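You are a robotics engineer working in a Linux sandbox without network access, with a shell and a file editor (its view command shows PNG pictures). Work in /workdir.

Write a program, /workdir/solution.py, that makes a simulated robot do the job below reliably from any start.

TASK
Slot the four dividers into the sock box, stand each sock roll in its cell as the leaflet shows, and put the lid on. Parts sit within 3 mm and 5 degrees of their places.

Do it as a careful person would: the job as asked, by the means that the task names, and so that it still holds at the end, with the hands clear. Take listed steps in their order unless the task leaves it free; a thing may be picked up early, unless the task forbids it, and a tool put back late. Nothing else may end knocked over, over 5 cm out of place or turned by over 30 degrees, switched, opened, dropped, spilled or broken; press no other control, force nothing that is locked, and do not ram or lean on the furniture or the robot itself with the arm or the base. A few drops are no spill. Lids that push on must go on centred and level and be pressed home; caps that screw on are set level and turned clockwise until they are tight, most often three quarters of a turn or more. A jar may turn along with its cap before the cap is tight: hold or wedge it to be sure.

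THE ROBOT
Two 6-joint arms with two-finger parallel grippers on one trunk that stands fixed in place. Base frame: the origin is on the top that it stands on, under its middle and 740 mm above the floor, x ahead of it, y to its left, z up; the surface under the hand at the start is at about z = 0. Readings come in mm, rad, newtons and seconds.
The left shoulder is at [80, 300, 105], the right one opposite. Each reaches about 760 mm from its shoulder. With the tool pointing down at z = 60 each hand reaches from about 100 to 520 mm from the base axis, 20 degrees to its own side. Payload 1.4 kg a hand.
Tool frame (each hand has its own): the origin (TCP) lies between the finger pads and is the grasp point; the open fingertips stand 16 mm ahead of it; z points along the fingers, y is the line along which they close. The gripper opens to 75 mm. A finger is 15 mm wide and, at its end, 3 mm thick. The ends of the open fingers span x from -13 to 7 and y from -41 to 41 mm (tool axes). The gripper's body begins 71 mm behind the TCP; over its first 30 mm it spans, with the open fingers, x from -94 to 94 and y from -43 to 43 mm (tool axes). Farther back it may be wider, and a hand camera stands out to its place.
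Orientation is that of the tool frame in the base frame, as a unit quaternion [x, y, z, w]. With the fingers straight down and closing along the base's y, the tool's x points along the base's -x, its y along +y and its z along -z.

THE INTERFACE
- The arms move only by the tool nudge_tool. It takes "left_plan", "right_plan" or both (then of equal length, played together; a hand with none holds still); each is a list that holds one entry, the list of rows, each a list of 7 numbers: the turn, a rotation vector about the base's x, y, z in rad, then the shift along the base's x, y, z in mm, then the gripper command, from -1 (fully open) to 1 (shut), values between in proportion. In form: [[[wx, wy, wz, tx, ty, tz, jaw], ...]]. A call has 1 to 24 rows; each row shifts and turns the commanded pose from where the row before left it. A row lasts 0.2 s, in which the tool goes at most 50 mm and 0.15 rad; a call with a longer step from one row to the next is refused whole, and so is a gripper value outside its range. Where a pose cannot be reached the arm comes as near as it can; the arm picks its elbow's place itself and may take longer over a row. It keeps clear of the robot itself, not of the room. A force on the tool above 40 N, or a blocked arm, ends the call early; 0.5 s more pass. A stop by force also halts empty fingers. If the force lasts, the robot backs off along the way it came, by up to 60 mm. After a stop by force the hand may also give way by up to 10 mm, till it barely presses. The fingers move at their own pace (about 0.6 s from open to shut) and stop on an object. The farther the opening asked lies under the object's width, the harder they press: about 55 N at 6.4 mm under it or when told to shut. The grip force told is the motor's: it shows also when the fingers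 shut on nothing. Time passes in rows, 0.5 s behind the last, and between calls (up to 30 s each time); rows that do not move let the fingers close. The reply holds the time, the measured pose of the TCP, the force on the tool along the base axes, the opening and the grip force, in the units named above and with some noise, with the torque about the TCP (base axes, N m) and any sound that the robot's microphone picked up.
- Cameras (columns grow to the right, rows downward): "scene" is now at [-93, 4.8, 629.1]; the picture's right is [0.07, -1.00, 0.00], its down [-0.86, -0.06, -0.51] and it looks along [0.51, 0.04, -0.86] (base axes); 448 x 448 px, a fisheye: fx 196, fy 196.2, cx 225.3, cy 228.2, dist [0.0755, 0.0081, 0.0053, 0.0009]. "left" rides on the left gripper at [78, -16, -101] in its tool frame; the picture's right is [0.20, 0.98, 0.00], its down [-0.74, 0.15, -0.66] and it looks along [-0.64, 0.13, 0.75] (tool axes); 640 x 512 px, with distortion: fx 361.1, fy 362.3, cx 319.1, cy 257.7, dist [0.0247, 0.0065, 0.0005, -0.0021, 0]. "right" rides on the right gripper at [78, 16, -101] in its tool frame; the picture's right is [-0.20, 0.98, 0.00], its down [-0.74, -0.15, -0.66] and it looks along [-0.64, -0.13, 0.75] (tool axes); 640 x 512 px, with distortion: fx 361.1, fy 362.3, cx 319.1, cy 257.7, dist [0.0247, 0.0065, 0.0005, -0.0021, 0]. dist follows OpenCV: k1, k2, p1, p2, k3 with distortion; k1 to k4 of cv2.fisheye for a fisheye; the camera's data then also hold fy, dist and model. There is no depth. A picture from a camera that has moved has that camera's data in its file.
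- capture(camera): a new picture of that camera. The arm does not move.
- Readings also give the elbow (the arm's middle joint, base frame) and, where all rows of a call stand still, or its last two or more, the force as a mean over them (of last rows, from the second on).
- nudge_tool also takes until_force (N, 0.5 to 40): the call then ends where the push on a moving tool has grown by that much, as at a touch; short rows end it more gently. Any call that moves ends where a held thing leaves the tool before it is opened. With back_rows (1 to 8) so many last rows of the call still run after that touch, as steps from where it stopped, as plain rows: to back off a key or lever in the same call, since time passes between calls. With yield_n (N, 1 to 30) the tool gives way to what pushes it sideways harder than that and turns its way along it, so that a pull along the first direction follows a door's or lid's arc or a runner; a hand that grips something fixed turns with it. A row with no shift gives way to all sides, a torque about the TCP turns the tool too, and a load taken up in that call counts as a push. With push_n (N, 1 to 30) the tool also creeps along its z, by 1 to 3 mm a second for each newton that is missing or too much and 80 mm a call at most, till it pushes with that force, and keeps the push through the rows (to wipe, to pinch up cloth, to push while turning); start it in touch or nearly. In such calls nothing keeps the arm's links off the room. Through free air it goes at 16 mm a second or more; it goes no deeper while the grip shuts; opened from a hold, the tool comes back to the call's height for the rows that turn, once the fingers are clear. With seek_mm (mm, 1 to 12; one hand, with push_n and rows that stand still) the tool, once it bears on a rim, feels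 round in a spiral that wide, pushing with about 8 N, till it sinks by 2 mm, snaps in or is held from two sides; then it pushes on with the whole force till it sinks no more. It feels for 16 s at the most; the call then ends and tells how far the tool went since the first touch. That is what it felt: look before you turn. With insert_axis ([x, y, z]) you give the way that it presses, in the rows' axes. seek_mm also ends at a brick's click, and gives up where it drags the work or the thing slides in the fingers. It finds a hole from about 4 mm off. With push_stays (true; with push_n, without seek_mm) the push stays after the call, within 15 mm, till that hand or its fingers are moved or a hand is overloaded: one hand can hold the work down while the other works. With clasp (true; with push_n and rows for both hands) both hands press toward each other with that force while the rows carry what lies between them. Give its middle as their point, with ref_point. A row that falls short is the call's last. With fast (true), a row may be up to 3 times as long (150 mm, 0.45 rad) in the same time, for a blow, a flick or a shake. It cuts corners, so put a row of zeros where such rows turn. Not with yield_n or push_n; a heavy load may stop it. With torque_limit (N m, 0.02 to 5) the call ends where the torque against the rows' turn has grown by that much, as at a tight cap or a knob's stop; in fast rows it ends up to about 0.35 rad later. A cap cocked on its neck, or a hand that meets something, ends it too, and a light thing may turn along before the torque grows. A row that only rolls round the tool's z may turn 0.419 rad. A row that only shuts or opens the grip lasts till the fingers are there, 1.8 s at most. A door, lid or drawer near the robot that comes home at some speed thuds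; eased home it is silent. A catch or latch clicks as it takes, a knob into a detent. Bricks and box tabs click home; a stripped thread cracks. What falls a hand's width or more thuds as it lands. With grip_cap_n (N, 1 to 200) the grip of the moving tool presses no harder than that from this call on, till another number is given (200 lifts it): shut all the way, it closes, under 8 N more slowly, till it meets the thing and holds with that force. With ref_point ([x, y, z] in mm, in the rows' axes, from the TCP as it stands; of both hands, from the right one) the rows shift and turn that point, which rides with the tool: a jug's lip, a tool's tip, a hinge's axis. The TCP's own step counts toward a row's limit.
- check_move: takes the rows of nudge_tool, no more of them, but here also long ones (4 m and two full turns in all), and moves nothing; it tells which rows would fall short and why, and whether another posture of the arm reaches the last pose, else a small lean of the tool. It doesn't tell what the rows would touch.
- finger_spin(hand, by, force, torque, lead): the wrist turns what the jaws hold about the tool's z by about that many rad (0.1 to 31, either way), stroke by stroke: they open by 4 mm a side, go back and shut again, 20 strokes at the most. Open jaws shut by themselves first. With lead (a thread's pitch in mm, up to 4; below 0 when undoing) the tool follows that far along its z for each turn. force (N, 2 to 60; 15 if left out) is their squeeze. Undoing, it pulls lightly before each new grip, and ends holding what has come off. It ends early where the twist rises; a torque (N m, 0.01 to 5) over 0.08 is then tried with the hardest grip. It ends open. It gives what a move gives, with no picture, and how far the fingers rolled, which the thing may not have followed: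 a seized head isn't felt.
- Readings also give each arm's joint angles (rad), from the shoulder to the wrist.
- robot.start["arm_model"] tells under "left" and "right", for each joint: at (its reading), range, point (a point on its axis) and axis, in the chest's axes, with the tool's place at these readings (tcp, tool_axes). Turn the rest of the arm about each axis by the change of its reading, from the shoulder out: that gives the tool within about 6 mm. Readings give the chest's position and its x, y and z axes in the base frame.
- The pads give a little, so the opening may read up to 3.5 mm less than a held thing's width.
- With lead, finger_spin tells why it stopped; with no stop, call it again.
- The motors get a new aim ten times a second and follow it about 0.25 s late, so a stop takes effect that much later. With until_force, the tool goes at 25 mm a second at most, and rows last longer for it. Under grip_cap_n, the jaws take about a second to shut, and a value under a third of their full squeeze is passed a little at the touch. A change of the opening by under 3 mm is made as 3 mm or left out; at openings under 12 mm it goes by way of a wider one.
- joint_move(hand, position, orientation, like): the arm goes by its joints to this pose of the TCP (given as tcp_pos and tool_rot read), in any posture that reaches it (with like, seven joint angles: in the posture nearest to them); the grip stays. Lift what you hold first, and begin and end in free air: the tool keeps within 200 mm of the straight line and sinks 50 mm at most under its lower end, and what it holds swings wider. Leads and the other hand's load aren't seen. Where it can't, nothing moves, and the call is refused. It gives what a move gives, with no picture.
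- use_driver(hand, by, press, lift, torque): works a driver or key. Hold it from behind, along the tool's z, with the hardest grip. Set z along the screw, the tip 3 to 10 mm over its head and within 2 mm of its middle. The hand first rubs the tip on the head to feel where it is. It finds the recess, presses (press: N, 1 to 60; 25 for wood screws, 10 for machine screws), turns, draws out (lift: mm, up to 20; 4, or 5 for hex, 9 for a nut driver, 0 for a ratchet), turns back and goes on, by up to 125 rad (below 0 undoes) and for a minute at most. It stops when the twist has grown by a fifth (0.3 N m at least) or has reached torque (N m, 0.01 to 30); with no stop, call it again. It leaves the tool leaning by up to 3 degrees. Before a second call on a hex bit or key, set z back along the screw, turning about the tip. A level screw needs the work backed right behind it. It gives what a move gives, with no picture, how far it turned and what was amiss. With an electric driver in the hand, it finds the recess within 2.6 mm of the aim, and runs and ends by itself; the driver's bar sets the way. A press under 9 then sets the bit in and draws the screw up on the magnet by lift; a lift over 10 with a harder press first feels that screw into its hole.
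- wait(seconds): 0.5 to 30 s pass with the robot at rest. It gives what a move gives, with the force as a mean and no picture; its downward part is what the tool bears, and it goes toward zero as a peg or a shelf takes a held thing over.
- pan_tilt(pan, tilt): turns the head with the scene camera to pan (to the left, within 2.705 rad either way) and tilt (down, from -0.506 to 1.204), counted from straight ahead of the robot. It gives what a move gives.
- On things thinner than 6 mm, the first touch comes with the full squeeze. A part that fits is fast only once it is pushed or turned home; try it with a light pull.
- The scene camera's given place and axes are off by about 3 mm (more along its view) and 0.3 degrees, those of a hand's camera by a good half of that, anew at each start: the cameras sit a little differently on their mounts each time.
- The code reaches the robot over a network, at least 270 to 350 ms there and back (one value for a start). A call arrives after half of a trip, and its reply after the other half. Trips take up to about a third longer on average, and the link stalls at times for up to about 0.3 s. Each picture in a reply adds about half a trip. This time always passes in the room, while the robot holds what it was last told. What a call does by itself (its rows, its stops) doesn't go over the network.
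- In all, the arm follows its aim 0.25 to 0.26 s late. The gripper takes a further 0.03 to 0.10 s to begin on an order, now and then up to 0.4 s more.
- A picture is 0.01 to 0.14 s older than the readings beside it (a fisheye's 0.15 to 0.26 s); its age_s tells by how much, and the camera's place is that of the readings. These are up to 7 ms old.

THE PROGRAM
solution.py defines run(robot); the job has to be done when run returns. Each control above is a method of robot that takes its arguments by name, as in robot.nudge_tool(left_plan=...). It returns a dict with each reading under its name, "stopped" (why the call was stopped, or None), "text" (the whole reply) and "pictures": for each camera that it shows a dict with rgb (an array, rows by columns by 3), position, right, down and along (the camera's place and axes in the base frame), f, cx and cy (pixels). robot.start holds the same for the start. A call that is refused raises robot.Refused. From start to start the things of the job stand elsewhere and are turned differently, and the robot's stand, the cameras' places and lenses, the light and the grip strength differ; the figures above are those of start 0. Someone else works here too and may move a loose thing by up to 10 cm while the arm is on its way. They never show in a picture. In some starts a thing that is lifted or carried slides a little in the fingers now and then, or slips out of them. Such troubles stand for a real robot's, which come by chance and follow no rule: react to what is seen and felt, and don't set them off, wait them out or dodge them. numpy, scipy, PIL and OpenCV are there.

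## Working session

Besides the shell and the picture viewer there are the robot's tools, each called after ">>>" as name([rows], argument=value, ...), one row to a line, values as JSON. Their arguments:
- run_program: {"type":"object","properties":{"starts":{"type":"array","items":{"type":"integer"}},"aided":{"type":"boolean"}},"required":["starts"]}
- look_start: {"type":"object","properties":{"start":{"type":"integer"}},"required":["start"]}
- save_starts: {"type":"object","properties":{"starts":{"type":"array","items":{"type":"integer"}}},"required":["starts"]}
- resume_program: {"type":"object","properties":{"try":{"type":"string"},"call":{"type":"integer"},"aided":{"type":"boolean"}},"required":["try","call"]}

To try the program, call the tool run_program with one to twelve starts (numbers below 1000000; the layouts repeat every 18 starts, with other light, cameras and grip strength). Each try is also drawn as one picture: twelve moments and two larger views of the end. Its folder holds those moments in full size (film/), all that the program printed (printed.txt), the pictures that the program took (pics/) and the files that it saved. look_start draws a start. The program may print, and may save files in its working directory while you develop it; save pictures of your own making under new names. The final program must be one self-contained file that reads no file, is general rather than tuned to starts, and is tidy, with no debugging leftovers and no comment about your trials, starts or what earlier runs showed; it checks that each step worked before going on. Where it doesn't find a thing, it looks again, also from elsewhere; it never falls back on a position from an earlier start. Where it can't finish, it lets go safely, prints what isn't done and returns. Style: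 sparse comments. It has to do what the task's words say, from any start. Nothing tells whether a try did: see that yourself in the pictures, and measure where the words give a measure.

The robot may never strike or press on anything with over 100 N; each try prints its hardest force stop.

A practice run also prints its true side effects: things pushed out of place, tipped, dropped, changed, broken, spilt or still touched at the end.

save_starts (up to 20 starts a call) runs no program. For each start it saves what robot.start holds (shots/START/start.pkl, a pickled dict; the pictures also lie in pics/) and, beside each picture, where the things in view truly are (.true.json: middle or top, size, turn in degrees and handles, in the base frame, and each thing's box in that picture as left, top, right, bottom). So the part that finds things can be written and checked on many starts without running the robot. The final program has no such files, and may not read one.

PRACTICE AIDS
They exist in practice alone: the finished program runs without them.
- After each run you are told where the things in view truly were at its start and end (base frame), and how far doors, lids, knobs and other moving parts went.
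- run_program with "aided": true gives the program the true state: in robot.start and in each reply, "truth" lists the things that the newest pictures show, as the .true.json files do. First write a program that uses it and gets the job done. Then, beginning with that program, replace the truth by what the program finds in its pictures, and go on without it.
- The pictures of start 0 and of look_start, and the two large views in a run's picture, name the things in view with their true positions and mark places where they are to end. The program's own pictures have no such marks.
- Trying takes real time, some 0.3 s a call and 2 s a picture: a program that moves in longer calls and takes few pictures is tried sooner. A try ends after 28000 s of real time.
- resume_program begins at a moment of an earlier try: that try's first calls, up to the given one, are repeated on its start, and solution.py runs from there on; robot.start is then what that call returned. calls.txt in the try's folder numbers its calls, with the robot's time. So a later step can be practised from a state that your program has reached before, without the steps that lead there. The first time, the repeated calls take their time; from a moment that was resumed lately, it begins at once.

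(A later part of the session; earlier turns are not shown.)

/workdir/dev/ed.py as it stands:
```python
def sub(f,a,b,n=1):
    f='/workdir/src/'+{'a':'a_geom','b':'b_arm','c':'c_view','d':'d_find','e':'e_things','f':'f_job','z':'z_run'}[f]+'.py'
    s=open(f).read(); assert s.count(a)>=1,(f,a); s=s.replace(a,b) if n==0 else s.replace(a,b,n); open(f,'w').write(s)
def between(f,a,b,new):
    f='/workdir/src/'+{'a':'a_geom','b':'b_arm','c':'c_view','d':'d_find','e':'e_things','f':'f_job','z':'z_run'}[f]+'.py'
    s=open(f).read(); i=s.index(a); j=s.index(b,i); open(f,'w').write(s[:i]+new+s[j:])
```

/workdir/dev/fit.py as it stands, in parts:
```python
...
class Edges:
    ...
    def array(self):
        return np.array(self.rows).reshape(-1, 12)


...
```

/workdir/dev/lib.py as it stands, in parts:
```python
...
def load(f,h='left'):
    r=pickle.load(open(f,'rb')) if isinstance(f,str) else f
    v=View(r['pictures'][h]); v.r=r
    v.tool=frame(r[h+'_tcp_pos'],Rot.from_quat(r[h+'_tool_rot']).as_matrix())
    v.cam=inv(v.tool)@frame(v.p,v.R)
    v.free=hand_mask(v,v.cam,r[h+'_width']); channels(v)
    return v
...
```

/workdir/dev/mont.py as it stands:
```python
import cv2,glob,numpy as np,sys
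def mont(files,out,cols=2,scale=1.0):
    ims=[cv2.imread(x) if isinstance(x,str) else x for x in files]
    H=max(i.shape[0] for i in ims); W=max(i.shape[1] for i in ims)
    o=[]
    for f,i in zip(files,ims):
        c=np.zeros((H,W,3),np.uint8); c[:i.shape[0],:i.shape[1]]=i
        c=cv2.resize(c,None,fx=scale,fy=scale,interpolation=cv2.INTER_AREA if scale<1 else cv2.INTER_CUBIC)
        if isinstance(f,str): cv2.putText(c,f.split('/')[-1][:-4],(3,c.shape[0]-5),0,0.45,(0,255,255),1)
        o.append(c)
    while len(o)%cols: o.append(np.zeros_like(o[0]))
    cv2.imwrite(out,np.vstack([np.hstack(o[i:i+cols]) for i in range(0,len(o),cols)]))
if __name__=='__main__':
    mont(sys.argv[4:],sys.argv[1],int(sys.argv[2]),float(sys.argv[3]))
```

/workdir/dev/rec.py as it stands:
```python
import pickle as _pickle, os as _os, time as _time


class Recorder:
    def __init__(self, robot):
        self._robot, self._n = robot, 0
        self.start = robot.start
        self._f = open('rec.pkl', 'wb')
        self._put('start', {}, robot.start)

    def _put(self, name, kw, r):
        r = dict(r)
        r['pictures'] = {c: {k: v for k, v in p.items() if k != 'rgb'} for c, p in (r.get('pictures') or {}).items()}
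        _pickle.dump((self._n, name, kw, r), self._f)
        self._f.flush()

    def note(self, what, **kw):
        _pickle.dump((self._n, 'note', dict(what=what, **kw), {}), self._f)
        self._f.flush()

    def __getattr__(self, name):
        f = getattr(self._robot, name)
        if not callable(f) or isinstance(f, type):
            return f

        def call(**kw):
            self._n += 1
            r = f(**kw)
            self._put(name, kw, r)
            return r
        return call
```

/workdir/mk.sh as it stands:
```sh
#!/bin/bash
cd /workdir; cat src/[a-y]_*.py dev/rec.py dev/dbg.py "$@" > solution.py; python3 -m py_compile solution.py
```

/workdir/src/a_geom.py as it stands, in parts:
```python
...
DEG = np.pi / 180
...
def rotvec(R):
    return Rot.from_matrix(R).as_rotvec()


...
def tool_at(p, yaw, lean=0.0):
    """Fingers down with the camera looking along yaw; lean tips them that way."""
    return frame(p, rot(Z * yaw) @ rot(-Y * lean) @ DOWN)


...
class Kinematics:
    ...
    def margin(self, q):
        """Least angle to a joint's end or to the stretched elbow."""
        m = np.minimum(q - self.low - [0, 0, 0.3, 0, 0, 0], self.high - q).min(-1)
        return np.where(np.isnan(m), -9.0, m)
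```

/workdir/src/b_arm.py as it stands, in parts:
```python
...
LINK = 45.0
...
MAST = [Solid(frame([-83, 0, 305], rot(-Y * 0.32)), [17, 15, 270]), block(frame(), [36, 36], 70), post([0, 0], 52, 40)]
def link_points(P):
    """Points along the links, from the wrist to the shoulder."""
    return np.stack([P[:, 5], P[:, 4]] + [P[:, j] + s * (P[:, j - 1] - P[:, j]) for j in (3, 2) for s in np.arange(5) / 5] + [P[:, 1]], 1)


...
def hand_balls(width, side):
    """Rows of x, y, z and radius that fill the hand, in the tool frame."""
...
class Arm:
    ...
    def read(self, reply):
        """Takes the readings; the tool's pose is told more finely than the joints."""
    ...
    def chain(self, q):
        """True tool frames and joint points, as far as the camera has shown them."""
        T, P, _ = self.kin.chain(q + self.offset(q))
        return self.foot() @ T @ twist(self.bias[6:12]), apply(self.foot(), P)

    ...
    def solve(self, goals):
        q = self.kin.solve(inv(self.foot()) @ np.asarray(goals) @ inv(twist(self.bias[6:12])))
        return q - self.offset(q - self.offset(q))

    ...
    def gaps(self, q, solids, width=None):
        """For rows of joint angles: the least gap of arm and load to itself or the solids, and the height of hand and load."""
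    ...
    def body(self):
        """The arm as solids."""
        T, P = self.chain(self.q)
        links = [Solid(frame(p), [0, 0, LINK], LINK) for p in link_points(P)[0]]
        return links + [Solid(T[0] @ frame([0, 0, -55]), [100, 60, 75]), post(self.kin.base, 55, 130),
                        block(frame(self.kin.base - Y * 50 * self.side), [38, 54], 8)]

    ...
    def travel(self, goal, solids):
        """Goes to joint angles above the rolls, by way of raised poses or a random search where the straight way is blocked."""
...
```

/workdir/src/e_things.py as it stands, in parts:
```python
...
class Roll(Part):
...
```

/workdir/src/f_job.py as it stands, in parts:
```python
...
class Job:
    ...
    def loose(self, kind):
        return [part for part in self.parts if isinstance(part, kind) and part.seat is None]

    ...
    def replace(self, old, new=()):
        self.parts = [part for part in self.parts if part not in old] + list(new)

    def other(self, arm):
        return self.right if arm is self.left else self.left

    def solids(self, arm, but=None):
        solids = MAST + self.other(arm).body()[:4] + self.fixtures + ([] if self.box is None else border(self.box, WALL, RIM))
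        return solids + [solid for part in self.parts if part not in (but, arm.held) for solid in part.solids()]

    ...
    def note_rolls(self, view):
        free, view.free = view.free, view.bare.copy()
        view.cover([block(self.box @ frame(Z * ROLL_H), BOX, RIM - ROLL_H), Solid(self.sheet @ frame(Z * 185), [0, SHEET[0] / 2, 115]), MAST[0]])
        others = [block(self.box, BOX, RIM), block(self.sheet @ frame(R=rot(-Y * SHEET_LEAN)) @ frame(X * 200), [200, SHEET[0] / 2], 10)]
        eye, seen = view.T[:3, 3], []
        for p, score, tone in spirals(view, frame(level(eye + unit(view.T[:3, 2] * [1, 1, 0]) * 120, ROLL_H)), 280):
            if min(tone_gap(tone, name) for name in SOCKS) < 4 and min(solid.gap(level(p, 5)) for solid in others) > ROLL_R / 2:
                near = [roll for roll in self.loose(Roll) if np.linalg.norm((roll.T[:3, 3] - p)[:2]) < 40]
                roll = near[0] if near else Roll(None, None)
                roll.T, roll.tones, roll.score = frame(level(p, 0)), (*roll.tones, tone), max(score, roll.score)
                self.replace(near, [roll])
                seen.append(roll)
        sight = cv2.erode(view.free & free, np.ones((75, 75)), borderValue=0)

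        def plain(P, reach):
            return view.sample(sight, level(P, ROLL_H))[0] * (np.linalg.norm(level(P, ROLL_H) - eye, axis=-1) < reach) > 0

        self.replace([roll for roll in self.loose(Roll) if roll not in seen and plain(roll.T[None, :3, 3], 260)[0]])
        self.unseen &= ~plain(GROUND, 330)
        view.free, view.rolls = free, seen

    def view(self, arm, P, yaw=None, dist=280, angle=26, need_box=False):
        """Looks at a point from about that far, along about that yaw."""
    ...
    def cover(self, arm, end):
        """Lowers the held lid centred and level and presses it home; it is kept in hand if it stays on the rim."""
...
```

View /workdir/runs/022_start38/film.png

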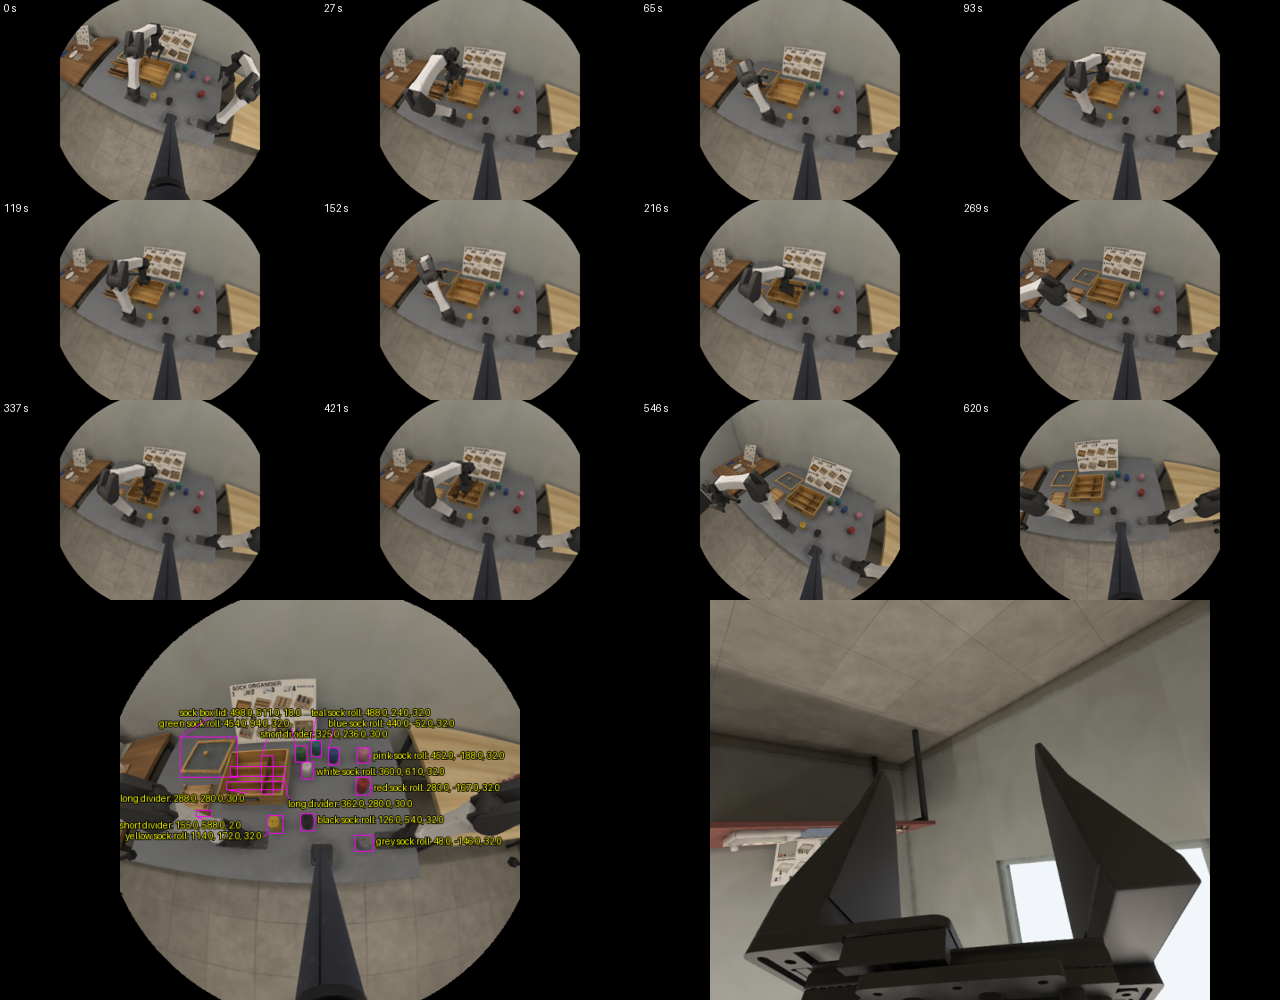

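```bash
cd /workdir && cat > dev/t50.py <<'E'
import sys,pickle,numpy as np
d,lo,hi=sys.argv[1],int(sys.argv[2]),int(sys.argv[3]); name=sys.argv[4] if len(sys.argv)>4 else None
f=open(d+'/rec.pkl','rb')
while True:
    try: n,nm,kw,r=pickle.load(f)
    except EOFError: break
    if lo<=n<=hi and nm!='note':
        rows=(kw.get('left_plan') or kw.get('right_plan') or [[]])[0]
        print(n,nm,'rows',len(rows),np.round(np.sum(rows,0),2) if rows else kw)
        print('   ',r.get('text','')[:int(sys.argv[5]) if len(sys.argv)>5 else 700].replace('\n',' | '))
        for t in r.get('truth') or []:
            if name and name in t.get('name',''): print('      ',{k:v for k,v in t.items() if k in('name','middle','turn','tilt','size')})
E
python3 dev/t50.py runs/022_start38 122 126 short 900; python3 dev/t50.py runs/022_start36 128 130 short 900
```

```text
122 nudge_tool rows 3 [0. 0. 0. 0. 0. 0. 3.]
    t: 253.6 | left_tcp_pos: [185.9, 523.7, 50.7] | left_tool_rot: [-0.692, 0.714, 0.078, 0.081] | left_wrist_force: [0.4, 0.1, -0.5] | left_mean force: [-0.01, -0.03, 0.27] | left_wrist_torque: [-0.03, 0.0, 0.02] | left_width: 3.1 | left_grip_force: 57.3 | left_joint angles: [-1.07, -0.054, 0.0, 2.161, 0.833, 1.67, 0.461] | left_elbow: [63.0, 305.0, 369.0] | right_tcp_pos: [-187.7, -654.2, 230.8] | right_tool_rot: [0.834, 0.432, -0.304, 0.162] | right_wrist_force: [0.6, -0.2, -0.2] | right_mean force: [0.04, 0.12, -0.11] | right_wrist_torque: [0.0, 0.01, -0.02] | right_width: 74.9 | right_grip_force: 0.1 | right_joint angles: [-2.183, 0.194, 0.0, 1.302, 0.942, 1.566, 0.003] | right_elbow: [18.9, -358.1, 363.9] | left joints allow a turn about the tool's z of: [2.618, -1.571] | chest position: [-0.0, 0.1, 104.9] | chest axes: [[1.0, 0.0, 0.0], [0.0, 1.0, 0.0], [0.0, 0.0, 1.0]]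 | head pan, tilt: [0.3, 1.0]
       {'name': 'short divider', 'size': [216.0, 4.0, 48.0], 'tilt': 0}
       {'name': 'short divider', 'size': [216.0, 4.0, 48.0], 'tilt': 0}
123 nudge_tool rows 5 [-0.   0.   0.  -0.4 -0.8 16.2  5. ]
    t: 255.5 | left_tcp_pos: [185.9, 523.6, 64.7] | left_tool_rot: [-0.692, 0.713, 0.077, 0.079] | left_wrist_force: [0.2, -1.1, -3.1] | left_wrist_torque: [0.02, -0.02, 0.0] | left_width: 3.1 | left_grip_force: 56.8 | left_joint angles: [-1.07, -0.068, 0.0, 2.115, 0.895, 1.67, 0.461] | left_elbow: [61.1, 302.0, 367.9] | right_tcp_pos: [-187.7, -654.2, 230.8] | right_tool_rot: [0.834, 0.432, -0.304, 0.162] | right_wrist_force: [-0.2, 0.2, -0.9] | right_wrist_torque: [0.03, 0.01, 0.04] | right_width: 74.9 | right_grip_force: 0.0 | right_joint angles: [-2.183, 0.194, 0.0, 1.302, 0.942, 1.566, 0.003] | right_elbow: [18.9, -358.1, 363.9] | left joints allow a turn about the tool's z of: [2.618, -1.571] | chest position: [-0.0, 0.1, 104.9] | chest axes: [[1.0, 0.0, 0.0], [0.0, 1.0, 0.0], [0.0, 0.0, 1.0]] | head pan, tilt: [0.3, 1.0]
       {'name': 'short divider', 'size': [216.0, 4.0, 48.0], 'tilt': 0}
       {'name': 'short divider', 'size': [216.0, 4.0, 48.0], 'tilt': 0}
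124 nudge_tool rows 9 [-0.00e+00 -0.00e+00  1.00e-02  9.00e-01 -1.00e+00  6.06e+01  9.00e+00]
    t: 258.3 | left_tcp_pos: [187.2, 523.6, 123.2] | left_tool_rot: [-0.692, 0.713, 0.078, 0.081] | left_wrist_force: [-0.4, -0.5, -1.0] | left_wrist_torque: [-0.01, 0.0, -0.02] | left_width: 0.0 | left_grip_force: 41.7 | left_joint angles: [-1.066, -0.094, 0.0, 1.906, 1.127, 1.672, 0.466] | left_elbow: [57.9, 296.1, 368.0] | right_tcp_pos: [-187.7, -654.2, 230.8] | right_tool_rot: [0.834, 0.432, -0.304, 0.162] | right_wrist_force: [0.4, 0.1, 0.0] | right_wrist_torque: [-0.01, 0.0, -0.02] | right_width: 74.9 | right_grip_force: 0.1 | right_joint angles: [-2.183, 0.194, 0.0, 1.302, 0.944, 1.566, 0.003] | right_elbow: [18.9, -358.1, 363.9] | left joints allow a turn about the tool's z of: [2.618, -1.571] | chest position: [-0.0, 0.1, 104.9] | chest axes: [[1.0, 0.0, 0.0], [0.0, 1.0, 0.0], [0.0, 0.0, 1.0]] | head pan, tilt: [0.3, 1.0] | stopped in row 7 (left hand): the held thing left the tool; the commanded pose is now the measured o
       {'name': 'short divider', 'size': [216.0, 4.0, 48.0], 'tilt': 90}
       {'name': 'short divider', 'size': [216.0, 4.0, 48.0], 'tilt': 0}
125 wait rows 0 {'seconds': 1}
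    t: 260.1 | left_tcp_pos: [187.2, 523.6, 123.2] | left_tool_rot: [-0.692, 0.713, 0.078, 0.081] | left_wrist_force: [-0.4, -0.4, -0.1] | left_mean force: [0.12, -0.34, -0.43] | left_wrist_torque: [-0.03, 0.01, 0.03] | left_width: 0.0 | left_grip_force: 41.7 | left_joint angles: [-1.066, -0.094, 0.0, 1.906, 1.127, 1.672, 0.466] | left_elbow: [57.9, 296.1, 368.0] | right_tcp_pos: [-187.7, -654.2, 230.8] | right_tool_rot: [0.834, 0.432, -0.304, 0.162] | right_wrist_force: [-0.4, 0.1, -0.4] | right_mean force: [-0.08, 0.18, -0.19] | right_wrist_torque: [0.02, 0.02, 0.01] | right_width: 74.9 | right_grip_force: 0.0 | right_joint angles: [-2.183, 0.194, 0.0, 1.302, 0.944, 1.566, 0.003] | right_elbow: [18.9, -358.1, 363.9] | chest position: [-0.0, 0.1, 104.9] | chest axes: [[1.0, 0.0, 0.0], [0.0, 1.0, 0.0], [0.0, 0.0, 1.0]] | head pan, tilt: [0.3, 1.0]
       {'name': 'short divider', 'size': [216.0, 4.0, 48.0], 'tilt': 90}
       {'name': 'short divider', 'size': [216.0, 4.0, 48.0], 'tilt': 0}
126 wait rows 0 {'seconds': 1}
    t: 262.0 | left_tcp_pos: [187.2, 523.6, 123.3] | left_tool_rot: [-0.692, 0.713, 0.078, 0.081] | left_wrist_force: [-0.8, 0.4, -0.2] | left_mean force: [0.21, -0.34, -0.22] | left_wrist_torque: [-0.03, 0.0, 0.0] | left_width: 0.0 | left_grip_force: 42.0 | left_joint angles: [-1.066, -0.094, 0.0, 1.906, 1.127, 1.672, 0.466] | left_elbow: [57.9, 296.1, 368.0] | right_tcp_pos: [-187.7, -654.2, 230.8] | right_tool_rot: [0.834, 0.432, -0.304, 0.162] | right_wrist_force: [0.2, -0.3, 0.0] | right_mean force: [-0.07, 0.27, -0.35] | right_wrist_torque: [-0.03, -0.02, 0.0] | right_width: 74.9 | right_grip_force: 0.1 | right_joint angles: [-2.183, 0.194, 0.0, 1.302, 0.944, 1.566, 0.003] | right_elbow: [18.9, -358.1, 363.9] | chest position: [-0.0, 0.1, 104.9] | chest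 axes: [[1.0, 0.0, 0.0], [0.0, 1.0, 0.0], [0.0, 0.0, 1.0]] | head pan, tilt: [0.3, 1.0]
       {'name': 'short divider', 'size': [216.0, 4.0, 48.0], 'tilt': 90}
       {'name': 'short divider', 'size': [216.0, 4.0, 48.0], 'tilt': 0}
128 nudge_tool rows 5 [-0.0e+00  0.0e+00  1.0e-02  1.0e+00 -2.1e+00  1.6e+01  5.0e+00]
    t: 262.1 | left_tcp_pos: [196.5, 513.2, 70.3] | left_tool_rot: [0.715, -0.693, -0.062, -0.064] | left_wrist_force: [-1.8, -0.2, -3.4] | left_wrist_torque: [0.09, 0.03, -0.06] | left_width: 3.1 | left_grip_force: 54.9 | left_joint angles: [-1.033, -0.051, 0.0, 2.077, 0.962, 1.662, 0.56] | left_elbow: [63.1, 306.1, 369.0] | right_tcp_pos: [-187.7, -654.4, 230.9] | right_tool_rot: [0.835, 0.428, -0.303, 0.163] | right_wrist_force: [-0.1, 0.7, -0.1] | right_wrist_torque: [-0.01, -0.01, -0.01] | right_width: 75.0 | right_grip_force: 0.0 | right_joint angles: [-2.185, 0.194, 0.0, 1.302, 0.942, 1.562, 0.012] | right_elbow: [19.0, -358.0, 364.2] | left joints allow a turn about the tool's z of: [2.793, -1.396] | chest position: [0.3, 0.2, 105.0] | chest axes: [[1.0, 0.0, 0.0], [0.0, 1.0, 0.0], [0.0, 0.0, 1.0]] | head pan, tilt: [0.298, 0.998]
       {'name': 'short divider', 'size': [216.0, 4.0, 48.0], 'tilt': 0}
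       {'name': 'short divider', 'size': [216.0, 4.0, 48.0], 'tilt': 0}
129 nudge_tool rows 9 [ 0.  -0.  -0.   0.4 -2.3 58.8  9. ]
    t: 264.3 | left_tcp_pos: [197.1, 511.7, 104.8] | left_tool_rot: [0.715, -0.693, -0.062, -0.064] | left_wrist_force: [0.1, 0.7, -0.5] | left_wrist_torque: [-0.04, -0.02, 0.0] | left_width: 0.0 | left_grip_force: 41.3 | left_joint angles: [-1.03, -0.073, 0.0, 1.96, 1.103, 1.663, 0.565] | left_elbow: [60.1, 299.9, 368.0] | right_tcp_pos: [-187.3, -654.7, 230.8] | right_tool_rot: [0.835, 0.429, -0.303, 0.164] | right_wrist_force: [-0.8, -0.4, 1.5] | right_wrist_torque: [-0.03, -0.04, 0.04] | right_width: 75.0 | right_grip_force: 0.1 | right_joint angles: [-2.183, 0.192, 0.0, 1.302, 0.942, 1.562, 0.012] | right_elbow: [19.0, -358.0, 364.2] | left joints allow a turn about the tool's z of: [2.793, -1.396] | chest position: [0.3, 0.2, 105.0] | chest axes: [[1.0, 0.0, 0.0], [0.0, 1.0, 0.0], [0.0, 0.0, 1.0]] | head pan, tilt: [0.298, 0.998] | stopped in row 4 (left hand): the held thing left the tool; the commanded pose is now the measur
       {'name': 'short divider', 'size': [216.0, 4.0, 48.0], 'tilt': 0}
       {'name': 'short divider', 'size': [216.0, 4.0, 48.0], 'tilt': 0}
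130 wait rows 0 {'seconds': 1}
    t: 266.2 | left_tcp_pos: [197.1, 511.7, 104.8] | left_tool_rot: [0.715, -0.693, -0.062, -0.064] | left_wrist_force: [-0.5, 0.6, -0.7] | left_mean force: [-0.04, 0.98, -0.2] | left_wrist_torque: [0.0, 0.01, 0.01] | left_width: 0.0 | left_grip_force: 40.5 | left_joint angles: [-1.03, -0.073, 0.0, 1.96, 1.103, 1.663, 0.565] | left_elbow: [60.1, 299.9, 368.0] | right_tcp_pos: [-187.3, -654.6, 230.8] | right_tool_rot: [0.835, 0.429, -0.303, 0.164] | right_wrist_force: [-1.4, -1.2, 0.9] | right_mean force: [-0.67, -0.64, 1.14] | right_wrist_torque: [0.03, -0.01, -0.03] | right_width: 75.0 | right_grip_force: 0.1 | right_joint angles: [-2.183, 0.192, 0.0, 1.302, 0.942, 1.562, 0.012] | right_elbow: [19.0, -358.0, 364.2] | chest position: [0.3, 0.2, 105.0] | chest axes: [[1.0, 0.0, 0.0], [0.0, 1.0, 0.0], [0.0, 0.0, 1.0]] | head pan, tilt: [0.298, 0.998]
       {'name': 'short divider', 'size': [216.0, 4.0, 48.0], 'tilt': 0}
       {'name': 'short divider', 'size': [216.0, 4.0, 48.0], 'tilt': 0}
```

```bash
cd /workdir && python3 dev/t50.py runs/022_start39 250 250 xx 1500; python3 dev/t50.py runs/022_start39 267 267 xx 1500;  python3 dev/t50.py runs/022_start44 226 229 xx 1500; grep -n "take:1196" runs/022_start39/log.txt | sed -n '/^[0-9]*:6[4-6]/p' | cut -c1-200
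```

```text
250 nudge_tool rows 6 [-1.00e-02 -0.00e+00 -0.00e+00 -8.00e-01 -3.70e+00 -2.95e+01 -3.92e+00]
    t: 536.1 | left_tcp_pos: [138.8, -239.6, 70.6] | left_tool_rot: [0.759, 0.565, -0.256, 0.199] | left_wrist_force: [-0.2, -1.0, 2.8] | left_wrist_torque: [0.09, 0.0, 0.0] | left_width: 62.1 | left_grip_force: 0.0 | left_joint angles: [1.372, 0.702, 0.0, 1.175, 0.66, 1.292, -0.4] | left_elbow: [98.2, 113.0, 307.0] | left hand out of reach, approached as far as the arm can: row 4 (row 4: the arm would meet the robot's body; short by 3.0 mm and 0.0 rad) | right_tcp_pos: [-186.7, -652.5, 231.0] | right_tool_rot: [0.833, 0.435, -0.303, 0.16] | right_wrist_force: [1.5, 0.7, -0.4] | right_wrist_torque: [0.03, -0.05, -0.06] | right_width: 75.0 | right_grip_force: 0.1 | right_joint angles: [-2.183, 0.188, 0.0, 1.304, 0.949, 1.566, -0.002] | right_elbow: [19.9, -357.1, 364.1] | left joints allow a turn about the tool's z of: [0.0, 0.0] | chest position: [-0.0, 0.1, 105.1] | chest axes: [[1.0, 0.0, 0.0], [0.0, 1.0, 0.0], [0.0, 0.0, 1.0]] | head pan, tilt: [0.3, 1.0]
267 nudge_tool rows 7 [  0.     0.     0.    -0.8    0.4  -31.3   -4.57]
    t: 580.8 | left_tcp_pos: [136.9, -241.8, 71.0] | left_tool_rot: [0.827, 0.459, -0.275, 0.17] | left_wrist_force: [3.0, -6.7, 2.0] | left_wrist_torque: [0.05, 0.05, -0.09] | left_width: 62.1 | left_grip_force: 0.2 | left_joint angles: [1.351, 0.777, 0.0, 1.031, 0.812, 1.148, -0.663] | left_elbow: [105.0, 100.0, 292.9] | left hand out of reach, approached as far as the arm can: row 4 (row 4: the arm would meet the robot's body; short by 4.0 mm and 0.0 rad) | right_tcp_pos: [-186.6, -652.5, 230.1] | right_tool_rot: [0.832, 0.436, -0.302, 0.16] | right_wrist_force: [-0.2, -0.1, 1.2] | right_wrist_torque: [0.04, 0.0, -0.01] | right_width: 75.0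 | right_grip_force: 0.1 | right_joint angles: [-2.183, 0.188, 0.0, 1.307, 0.948, 1.566, -0.003] | right_elbow: [19.9, -357.1, 364.1] | left joints allow a turn about the tool's z of: [0.0, 0.0] | chest position: [-0.0, 0.1, 105.1] | chest axes: [[1.0, 0.0, 0.0], [0.0, 1.0, 0.0], [0.0, 0.0, 1.0]] | head pan, tilt: [0.3, 1.0]
226 nudge_tool rows 14 [-1.800e-01 -2.300e-01 -1.130e+00 -3.018e+02  3.670e+01 -5.000e+00
 -1.400e+01]
    t: 462.8 | left_tcp_pos: [17.7, 12.1, 232.9] | left_tool_rot: [0.682, 0.663, -0.24, 0.194] | left_wrist_force: [-0.3, -3.8, 4.3] | left_wrist_torque: [0.12, 0.02, 0.02] | left_width: 75.2 | left_grip_force: 0.1 | left_joint angles: [1.707, -0.264, 0.0, 1.695, 1.084, 1.58, 0.105] | left_elbow: [67.0, 347.9, 359.9] | left hand out of reach, approached as far as the arm can: row 8 (row 8: the arm would meet the robot's body; short by 22.0 mm and 0.07 rad) | right_tcp_pos: [-187.9, -655.1, 231.5] | right_tool_rot: [0.829, 0.438, -0.307, 0.161] | right_wrist_force: [0.3, 0.4, 0.7] | right_wrist_torque: [0.0, 0.02, 0.03] | right_width: 75.2 | right_grip_force: 0.1 | right_joint angles: [-2.182, 0.192, 0.0, 1.304, 0.937, 1.564, -0.01] | right_elbow: [20.1, -356.9, 364.1] | left joints allow a turn about the tool's z of: [0.0, 0.0] | chest position: [0.0, 0.1, 105.1] | chest axes: [[1.0, 0.0, 0.0], [0.0, 1.0, 0.0], [0.0, 0.0, 1.0]] | head pan, tilt: [0.298, 1.002]
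227 wait rows 0 {'seconds': 1}
    t: 464.7 | left_tcp_pos: [16.4, 11.4, 233.1] | left_tool_rot: [0.684, 0.661, -0.24, 0.194] | left_wrist_force: [0.3, 3.1, -4.5] | left_mean force: [0.56, 1.82, -2.67] | left_wrist_torque: [0.06, 0.08, 0.01] | left_width: 75.2 | left_grip_force: 0.1 | left_joint angles: [1.71, -0.262, 0.0, 1.693, 1.082, 1.58, 0.101] | left_elbow: [67.0, 347.9, 359.9] | right_tcp_pos: [-187.9, -655.1, 231.5] | right_tool_rot: [0.829, 0.438, -0.307, 0.161] | right_wrist_force: [0.5, 0.4, -0.1] | right_mean force: [-0.13, -0.11, -0.03] | right_wrist_torque: [-0.01, 0.06, -0.01] | right_width: 75.2 | right_grip_force: 0.0 | right_joint angles: [-2.182, 0.192, 0.0, 1.304, 0.937, 1.564, -0.01] | right_elbow: [20.1, -356.9, 364.1] | chest position: [0.0, 0.1, 105.1] | chest axes: [[1.0, 0.0, 0.0], [0.0, 1.0, 0.0], [0.0, 0.0, 1.0]] | head pan, tilt: [0.298, 1.002]
228 wait rows 0 {'seconds': 1}
    t: 466.6 | left_tcp_pos: [16.4, 11.4, 233.3] | left_tool_rot: [0.684, 0.661, -0.24, 0.194] | left_wrist_force: [-1.0, 2.1, -3.5] | left_mean force: [0.76, 2.36, -3.21] | left_wrist_torque: [0.04, 0.08, 0.06] | left_width: 75.2 | left_grip_force: 0.0 | left_joint angles: [1.71, -0.262, 0.0, 1.693, 1.082, 1.581, 0.101] | left_elbow: [67.0, 347.9, 359.9] | right_tcp_pos: [-187.9, -655.1, 231.5] | right_tool_rot: [0.829, 0.438, -0.307, 0.161] | right_wrist_force: [0.8, -0.4, -0.1] | right_mean force: [-0.23, -0.01, -0.09] | right_wrist_torque: [-0.01, 0.04, 0.0] | right_width: 75.2 | right_grip_force: 0.0 | right_joint angles: [-2.182, 0.192, 0.0, 1.304, 0.937, 1.564, -0.01] | right_elbow: [20.1, -356.9, 364.1] | chest position: [0.0, 0.1, 105.1] | chest axes: [[1.0, 0.0, 0.0], [0.0, 1.0, 0.0], [0.0, 0.0, 1.0]] | head pan, tilt: [0.298, 1.002]
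382:652 left  take:1196                      box ok hits  83 share 1.00 strain  0.1 moved [0.2 0.2 0. ] tcp [139.8  52.2 114.6] w 75.0 rolls 2
384:654 left  take:1196                      box ok hits  63 share 1.00 strain  0.4 moved [-0.5 -0.3 -0.1] tcp [127.3  83.5 114.2] w 75.0 rolls 2
386:656 left  take:1196                      box ok hits  85 share 1.00 strain  1.8 moved [-0.3 -0.5  0.3] tcp [140.4  49.3 115.6] w 75.0 rolls 2
388:658 left  take:1196                      box ok hits  62 share 1.00 strain  0.6 moved [ 0.6  0.6 -0.1] tcp [127.   83.  114.2] w 75.0 rolls 2
392:667 left  take:1196                      box ok hits  38 share 1.00 strain  0.0 moved [-0.1  0.  -0.2] tcp [126.5  44.  113.9] w 75.0 rolls 2
```

```bash
cd /workdir && ls runs/022_start38/pics | head -80 | tr '\n' ' '; python3 dev/mont.py /tmp/m1.png 3 0.8 runs/022_start38/dbg/{132,134,136,231,233,235}.jpg; python3 - <<'E'
import pickle,numpy as np
s=pickle.load(open('/workdir/shots/0/start.pkl','rb')); print(np.array(s['arm_model']['left']['range'])); print(s['arm_model']['left']['point'], s['arm_model']['left']['axis'], s['arm_model']['left']['tcp'])
E
cat runs/022_start38/pics/$(ls runs/022_start38/pics | grep true | head -1) | head -c 1500
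```

```text
000_left.json 000_left.png 000_right.json 000_right.png 000_scene.json 000_scene.png 008_scene.json 008_scene.png 012_left.json 012_left.png 015_left.json 015_left.png 018_left.json 018_left.png 020_left.json 020_left.png 023_left.json 023_left.png 025_left.json 025_left.png 028_left.json 028_left.png 031_left.json 031_left.png 045_left.json 045_left.png 047_left.json 047_left.png 058_left.json 058_left.png 088_left.json 088_left.png 091_left.json 091_left.png 103_left.json 103_left.png 105_left.json 105_left.png 114_left.json 114_left.png 142_left.json 142_left.png 145_left.json 145_left.png 160_scene.json 160_scene.png 162_left.json 162_left.png 164_left.json 164_left.png 166_left.json 166_left.png 169_left.json 169_left.png 185_left.json 185_left.png 188_left.json 188_left.png 196_left.json 196_left.png 216_left.json 216_left.png 236_left.json 236_left.png 238_left.json 238_left.png 247_left.json 247_left.png 267_left.json 267_left.png 271_left.json 271_left.png 273_left.json 273_left.png 275_left.json 275_left.png 280_scene.json 280_scene.png 283_left.json 283_left.png [[-2.58309  3.01942]
 [-1.53589  2.05949]
 [ 0.       0.     ]
 [ 0.03491  3.05433]
 [-1.53589  1.53589]
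 [ 0.03491  3.10669]
 [-2.05949  2.05949]]
[[60.0, 300.0, -40.9], [80.0, 299.9, 0.0], [80.0, 299.9, 0.0], [190.9, 299.4, 239.6], [441.8, 298.3, 265.7], [482.0, 298.1, 192.1], [442.8, 298.0, 156.4]] [[0.0, 0.0, -1.0], [0.0045, 1.0, 0.0], [0.0, 0.0, 0.0], [0.0045, 1.0, 0.0], [0.0045, 1.0, 0.0], [1.0, -0.0044, 0.0092], [-0.0092, 0.0074, 0.9999]] [400.0, 296.7, 25.0]cat: runs/022_start38/pics/: Is a directory
```

View /tmp/m1.png

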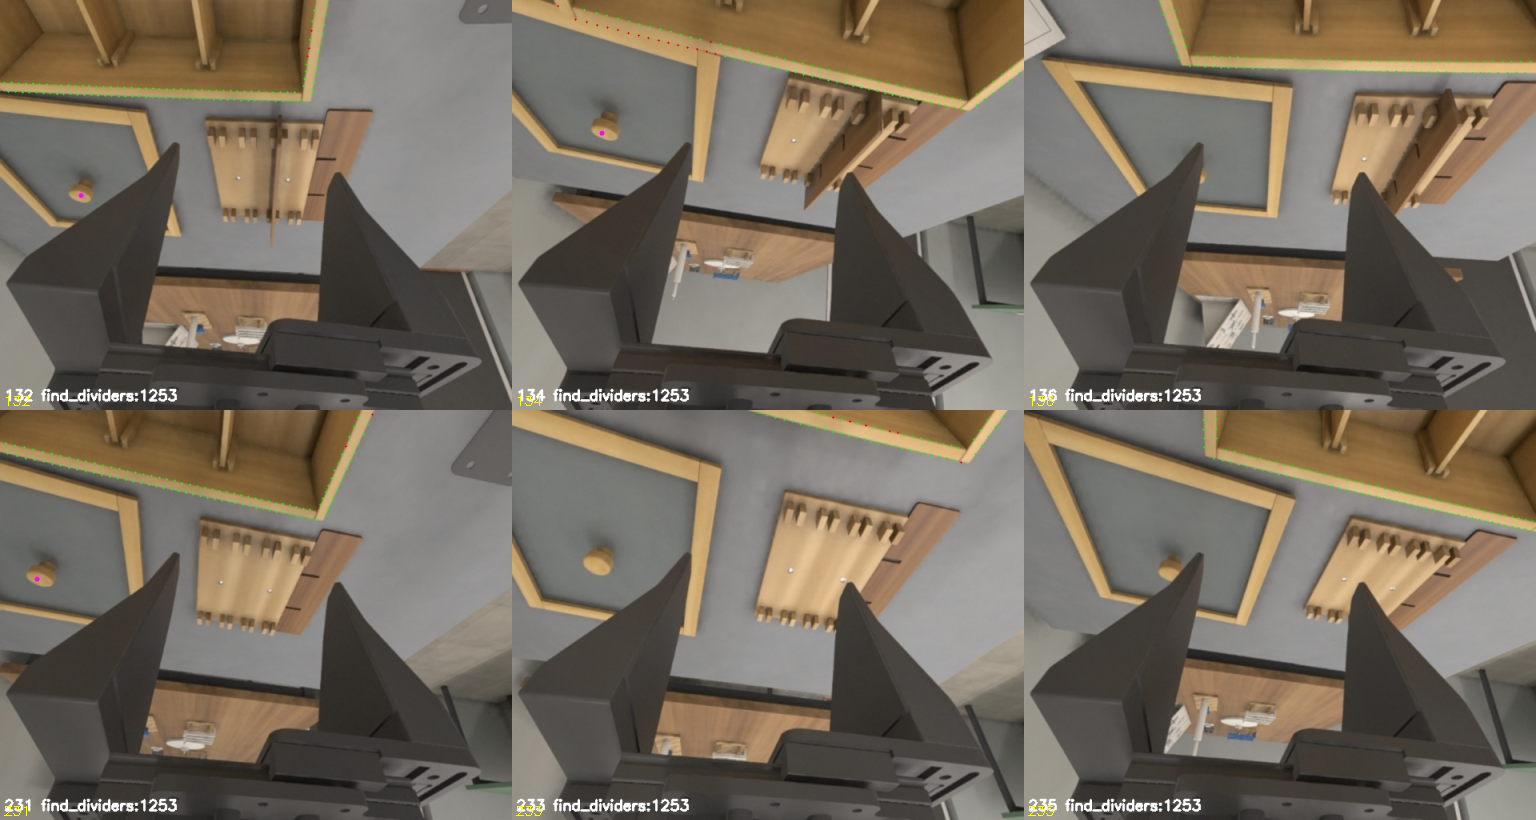

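```bash
cd /workdir && cp -r src old/src_022 && python3 - <<'E'
import sys; sys.path.insert(0,'dev')
from ed import *
sub('f',"self.other(arm).body()[:4]","self.other(arm).body()")
sub('f',"""                roll = near[0] if near else Roll(None, None)
""","""                if any(roll in seen for roll in near):
                    continue
                roll = near[0] if near else Roll(None, None)
""")
sub('f',"""        eye, seen = view.T[:3, 3], []
""","""        view.cover([lid.solids()[1] for lid in self.loose(Lid)], 4)
        eye, seen = view.T[:3, 3], []
""")
E
cat > dev/r_probe.py <<'E'

def run(robot):
    robot = Recorder(robot)
    job = Job(robot)
    rng = np.random.default_rng(1)
    job.right.travel(np.r_[-125 * DEG, job.right.raised[2][1:]], MAST)
    job.right.travel(np.r_[-125 * DEG, job.right.raised[4][1:]], MAST)
    arm = job.left
    out = []
    for name, solids, centre, sd in (('mast', MAST, [0, 10, 0], [90, 90, 0]), ('post', job.right.body(), [80, -230, 0], [70, 50, 0])):
        n = 0
        while n < (330 if name == 'mast' else 90):
            p = rng.normal(centre, sd) + Z * rng.choice([rng.uniform(45, 120), rng.uniform(120, 260)])
            b = np.arctan2(*(p - arm.kin.base)[1::-1])
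            q = arm.kin.solve([tool_at(p, b + rng.uniform(-2, 2), rng.uniform(0, 45) * DEG)])[0]
            if arm.kin.margin(q) < 0.05: continue
            g = arm.gaps([q], solids)[0, 0]
            if not -15 < g < 10 or arm.gaps([q], [])[0, 0] < 30: continue
            q0 = q + np.array([-0.45, -0.12 * rng.random(), -0.1 * rng.random(), 0, 0, 0])
            if arm.kin.margin(q0) < 0.05 or arm.gaps([q0], MAST + job.right.body())[0, 0] < 70: continue
            path = np.r_[np.linspace(arm.q, q0, 6)[1:], np.linspace(q0, q, 20)[1:]]
            Ts = arm.kin.chain(np.r_[[arm.q], path])[0]
            rows = [[*rotvec(B[:3, :3] @ A[:3, :3].T).tolist(), *(B - A)[:3, 3].tolist(), -1.0] for A, B in zip(Ts, Ts[1:])]
            try: r = robot.check_move(left_plan=[rows])['text']
            except Exception as e: r = 'ERR ' + str(e)
            out.append((name, path, r)); n += 1
    _pickle.dump((out, job.right.q), open('probe.pkl', 'wb'))
    print(out[0][2][:600])
E
./mk.sh dev/r_probe.py
```

```text
(no output)
```

>>> run_program(starts=[36], aided=true)

```text
start 36: the simulator could not run this start; take another
```

```bash
cd /workdir && ls -d runs/02[2-9]* && ls runs/023* 2>/dev/null | head; tail -5 solution.py
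```

```text
runs/022_start36
runs/022_start37
runs/022_start38
runs/022_start39
runs/022_start40
runs/022_start42
runs/022_start44
runs/022_start46
runs/023_start36
dbg
log.txt
pics
printed.txt
rec.pkl
solution.py
            try: r = robot.check_move(left_plan=[rows])['text']
            except Exception as e: r = 'ERR ' + str(e)
            out.append((name, path, r)); n += 1
    _pickle.dump((out, job.right.q), open('probe.pkl', 'wb'))
    print(out[0][2][:600])
```

```bash
cd /workdir && ls -la runs/023_start36; cat runs/023_start36/printed.txt | head; python3 - <<'E'
import pickle
f=open('/workdir/runs/023_start36/rec.pkl','rb'); R=[]
while True:
    try: R.append(pickle.load(f))
    except Exception as e: print(repr(e)); break
print(len(R))
for n,nm,kw,r in R[-4:]: print(n,nm,r.get('text','')[:900]); print()
E
```

```text
total 124
drwxr-xr-x  5 agent agent  4096 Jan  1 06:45 .
drwxr-xr-x 55 agent agent  4096 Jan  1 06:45 ..
drwxr-xr-x  2 agent agent  4096 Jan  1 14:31 .link
drwxr-xr-x  2 agent agent  4096 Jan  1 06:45 dbg
-rw-r--r--  1 agent agent     0 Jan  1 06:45 log.txt
drwxr-xr-x  2 agent agent  4096 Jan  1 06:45 pics
-rw-r--r--  1 agent agent     0 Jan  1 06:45 printed.txt
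-rw-r--r--  1 agent agent 17171 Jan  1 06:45 rec.pkl
-rw-r--r--  1 agent agent 83693 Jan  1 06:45 solution.py
EOFError('Ran out of input')
3
0 start t: 0.0
left_tcp_pos: [400.0, 296.6, 130.1]
left_tool_rot: [-0.004, 1.0, -0.004, 0.004]
left_wrist_force: [0.0, -0.6, 0.4]
left_wrist_torque: [-0.02, -0.04, -0.01]
left_width: 75.0
left_grip_force: 0.1
left_joint angles: [0.005, 0.433, 0.0, 1.274, 1.426, 1.564, 0.014]
left_elbow: [191.1, 299.1, 345.0]
right_tcp_pos: [399.7, -298.0, 130.7]
right_tool_rot: [-0.004, 1.0, 0.004, 0.004]
right_wrist_force: [-0.9, 0.8, -0.1]
right_wrist_torque: [0.02, -0.05, 0.03]
right_width: 75.0
right_grip_force: 0.1
right_joint angles: [0.003, 0.433, 0.0, 1.272, 1.429, 1.564, -0.007]
right_elbow: [190.9, -300.1, 345.1]
chest position: [0.3, 0.2, 105.0]
chest axes: [[1.0, 0.0, 0.0], [0.0, 1.0, 0.0], [0.0, 0.0, 1.0]]
head pan, tilt: [0.162, 1.201]

1 nudge_tool t: 5.1
left_tcp_pos: [400.0, 296.4, 130.1]
left_tool_rot: [-0.004, 1.0, -0.004, 0.004]
left_wrist_force: [0.5, 0.0, -0.3]
left_wrist_torque: [0.0, 0.02, 0.03]
left_width: 75.0
left_grip_force: 0.2
left_joint angles: [0.005, 0.433, 0.0, 1.274, 1.424, 1.564, 0.014]
left_elbow: [191.1, 299.1, 345.0]
right_tcp_pos: [-54.8, -463.1, 189.7]
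right_tool_rot: [0.884, 0.46, -0.076, 0.039]
right_wrist_force: [-1.2, -3.4, 3.4]
right_wrist_torque: [-0.1, -0.01, 0.03]
right_width: 75.0
right_grip_force: 0.1
right_joint angles: [-2.182, -0.229, 0.0, 1.751, 1.449, 1.573, 0.0]
right_elbow: [82.8, -266.7, 362.0]
right joints allow a turn about the tool's z of: [2.269, -2.269]
chest position: [0.3, 0.2, 105.0]
chest axes: [[1.0, 0.0, 0.0], [0.0, 1.0, 0.0], [0.0, 0.0, 1.0]]
head pan, tilt: [0.162, 1.201]

2 nudge_tool t: 8.0
left_tcp_pos: [400.0, 296.4, 130.1]
left_tool_rot: [-0.004, 1.0, -0.004, 0.004]
left_wrist_force: [1.1, -0.1, -0.3]
left_wrist_torque: [0.04, 0.05, -0.02]
left_width: 75.0
left_grip_force: 0.1
left_joint angles: [0.005, 0.433, 0.0, 1.274, 1.424, 1.564, 0.014]
left_elbow: [191.1, 299.1, 345.0]
right_tcp_pos: [-183.0, -653.8, 230.0]
right_tool_rot: [0.836, 0.43, -0.298, 0.165]
right_wrist_force: [4.1, 5.5, -5.0]
right_wrist_torque: [0.03, -0.11, 0.03]
right_width: 75.0
right_grip_force: 0.0
right_joint angles: [-2.178, 0.187, 0.0, 1.309, 0.949, 1.56, 0.017]
right_elbow: [20.9, -357.0, 364.0]
right joints allow a turn about the tool's z of: [2.094, -2.094]
chest position: [0.3, 0.2, 105.0]
chest axes: [[1.0, 0.0, 0.0], [0.0, 1.0, 0.0], [0.0, 0.0, 1.0]]
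head pan, tilt: [0.162, 1.201]
```

```bash
cd /workdir && ps aux --sort=-%cpu | head -4 | cut -c1-160; grep -n "while " src/*.py; cat >> dev/rec.py <<'E'


import resource as _res
try: _res.setrlimit(_res.RLIMIT_CPU, (900, 900))
except Exception: pass
E
cat > dev/mkprobe.py <<'E'
import pickle,sys,numpy as np,glob,time
exec(''.join(open(f).read() for f in sorted(glob.glob('/workdir/src/[a-y]_*.py'))))
class R: start=pickle.load(open('/workdir/shots/0/start.pkl','rb'))
job=Job(R); arm=job.left; job.right.q=np.r_[-125*DEG,job.right.raised[4][1:]]
rng=np.random.default_rng(1); out=[]
for name,solids,centre,sd,want in (('mast',MAST,[0,10,0],[90,90,0],300),('post',job.right.body(),[80,-230,0],[70,50,0],80)):
    N=12000
    P=rng.normal(centre,sd,(N,3))+np.outer(np.where(rng.random(N)<0.6,rng.uniform(45,120,N),rng.uniform(120,260,N)),Z)
    q=arm.kin.solve([tool_at(p,np.arctan2(*(p-arm.kin.base)[1::-1])+rng.uniform(-2,2),rng.uniform(0,45)*DEG) for p in P])
    q=q[arm.kin.margin(q)>0.05]
    g=arm.gaps(q,solids)[:,0]; own=arm.gaps(q,[])[:,0]; print(name,len(q),np.percentile(own,[5,50,95]))
    q=q[(g>-20)&(g<0)&(own>5)]
    q0=q+np.c_[np.full(len(q),-0.45),-0.12*rng.random(len(q)),-0.1*rng.random(len(q)),np.zeros((len(q),3))]
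    class Only:
        pass
    def gap(q,solids):
        T,P=arm.chain(q); b=hand_balls(75,1); h=np.einsum('nij,kj->nki',T[:,:3,:3],b[:,:3])+T[:,None,:3,3]; l=link_points(P)
        pts=np.concatenate([h,l],1); r=np.r_[b[:,3],np.full(l.shape[1],LINK)]
        return np.min([(s.gap(pts)-r).min(1) for s in solids],0)
    ok=(arm.kin.margin(q0)>0.05)&(gap(q0,MAST+job.right.body())>60)
    print(len(q),ok.sum())
    for a,b in list(zip(q0[ok],q[ok]))[:want]: out.append((name,np.r_[np.linspace(arm.q,a,6)[1:],np.linspace(a,b,20)[1:]]))
pickle.dump(out,open('/workdir/dev/probe_in.pkl','wb')); print(len(out))
E
timeout 300 python3 dev/mkprobe.py
cat > dev/r_probe.py <<'E'

def run(robot):
    job = Job(robot)
    job.right.travel(np.r_[-125 * DEG, job.right.raised[2][1:]], MAST)
    job.right.travel(np.r_[-125 * DEG, job.right.raised[4][1:]], MAST)
    arm, out, t0 = job.left, [], _time.time()
    for name, path in _pickle.load(open('/workdir/dev/probe_in.pkl', 'rb')):
        if _time.time() - t0 > 600: break
        Ts = arm.kin.chain(np.r_[[arm.q], path])[0]
        rows = [[*rotvec(B[:3, :3] @ A[:3, :3].T).tolist(), *(B - A)[:3, 3].tolist(), -1.0] for A, B in zip(Ts, Ts[1:])]
        try: r = robot.check_move(left_plan=[rows])['text']
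        except Exception as e: r = 'ERR ' + str(e)
        out.append((name, path, r))
    _pickle.dump((out, job.right.q), open('probe.pkl', 'wb'))
    print(len(out), out[0][2][:600])
E
./mk.sh dev/r_probe.py
```

```text
USER       PID %CPU %MEM    VSZ   RSS TTY      STAT START   TIME COMMAND
root         1  0.2  0.3  66012 13716 ?        S<Ll 03:02   2:09 /process_api --firecracker-init --addr 0.0.0.0:2024 --max-ws-buffer-size 32768 --block-local-co
root      6930  0.1  0.0      0     0 ?        I    14:31   0:04 [kdamond.0]
src/b_arm.py:295:                    while len(way) > 1:
src/d_find.py:220:    while len(found) < 6:
src/f_job.py:371:        while True:
mast 8654 [36.37921945 60.         60.        ]
1709 1090
post 2588 [60. 60. 60.]
407 383
380
```

>>> run_program(starts=[36], aided=true)

```text
start 36: the program ran to its end; ended at 143 s after 382 calls; force stops 0; side effects: none; picture: runs/024_start36/film.png
truly, at the start (base frame, mm): long divider middle [343.0, 561.0, 24.0], turned -97.0 degrees; short divider middle [194.0, 590.0, 32.0], turned -90.0 degrees; long divider middle [308.0, 587.0, 32.0], turned -90.0 degrees; short divider middle [228.0, 590.0, 32.0], turned -90.0 degrees; black sock roll middle [381.0, -106.0, 32.0], turned 164.0 degrees; grey sock roll middle [108.0, -95.0, 32.0], turned -12.0 degrees; white sock roll middle [511.0, 271.0, 32.0], turned 48.0 degrees; blue sock roll middle [340.0, 82.0, 32.0], turned 107.0 degrees; green sock roll middle [481.0, 101.0, 32.0], turned -173.0 degrees; teal sock roll middle [128.0, 141.0, 32.0], turned 153.0 degrees; red sock roll middle [331.0, -13.0, 32.0], turned 38.0 degrees; yellow sock roll middle [529.0, -90.0, 32.0], turned 135.0 degrees; pink sock roll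 middle [442.0, -182.0, 32.0], turned -91.0 degrees; sock box lid middle [552.0, 682.0, 18.0], turned -12.0 degrees; sock box middle [325.0, 280.0, 40.0], turned -90.0 degrees; leaflet middle [670.0, 206.0, 133.0], turned -92.0 degrees
truly, at the end (base frame, mm): long divider middle [343.0, 561.0, 24.0], turned -97.0 degrees; short divider middle [194.0, 590.0, 32.0], turned -90.0 degrees; long divider middle [308.0, 587.0, 32.0], turned -90.0 degrees; short divider middle [228.0, 590.0, 32.0], turned -90.0 degrees; black sock roll middle [381.0, -106.0, 32.0], turned 164.0 degrees; grey sock roll middle [108.0, -95.0, 32.0], turned -12.0 degrees; white sock roll middle [511.0, 271.0, 32.0], turned 48.0 degrees; blue sock roll middle [340.0, 82.0, 32.0], turned 107.0 degrees; green sock roll middle [481.0, 101.0, 32.0], turned -173.0 degrees; teal sock roll middle [128.0, 141.0, 32.0], turned 153.0 degrees; red sock roll middle [331.0, -13.0, 32.0], turned 38.0 degrees; yellow sock roll middle [529.0, -90.0, 32.0], turned 135.0 degrees; pink sock roll middle [442.0, -182.0, 32.0], turned -91.0 degrees; sock box lid middle [552.0, 682.0, 18.0], turned -12.0 degrees; sock box middle [325.0, 280.0, 40.0], turned -90.0 degrees; leaflet middle [670.0, 206.0, 133.0], turned -92.0 degrees
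380 left hand would fall short: row 17, 18, 19, 20, 21, 22, 23, 24 (row 17: the arm would meet the robot's body; short by 5.0 mm and 0.017 rad; no clear posture reaches the last pose from here)
```

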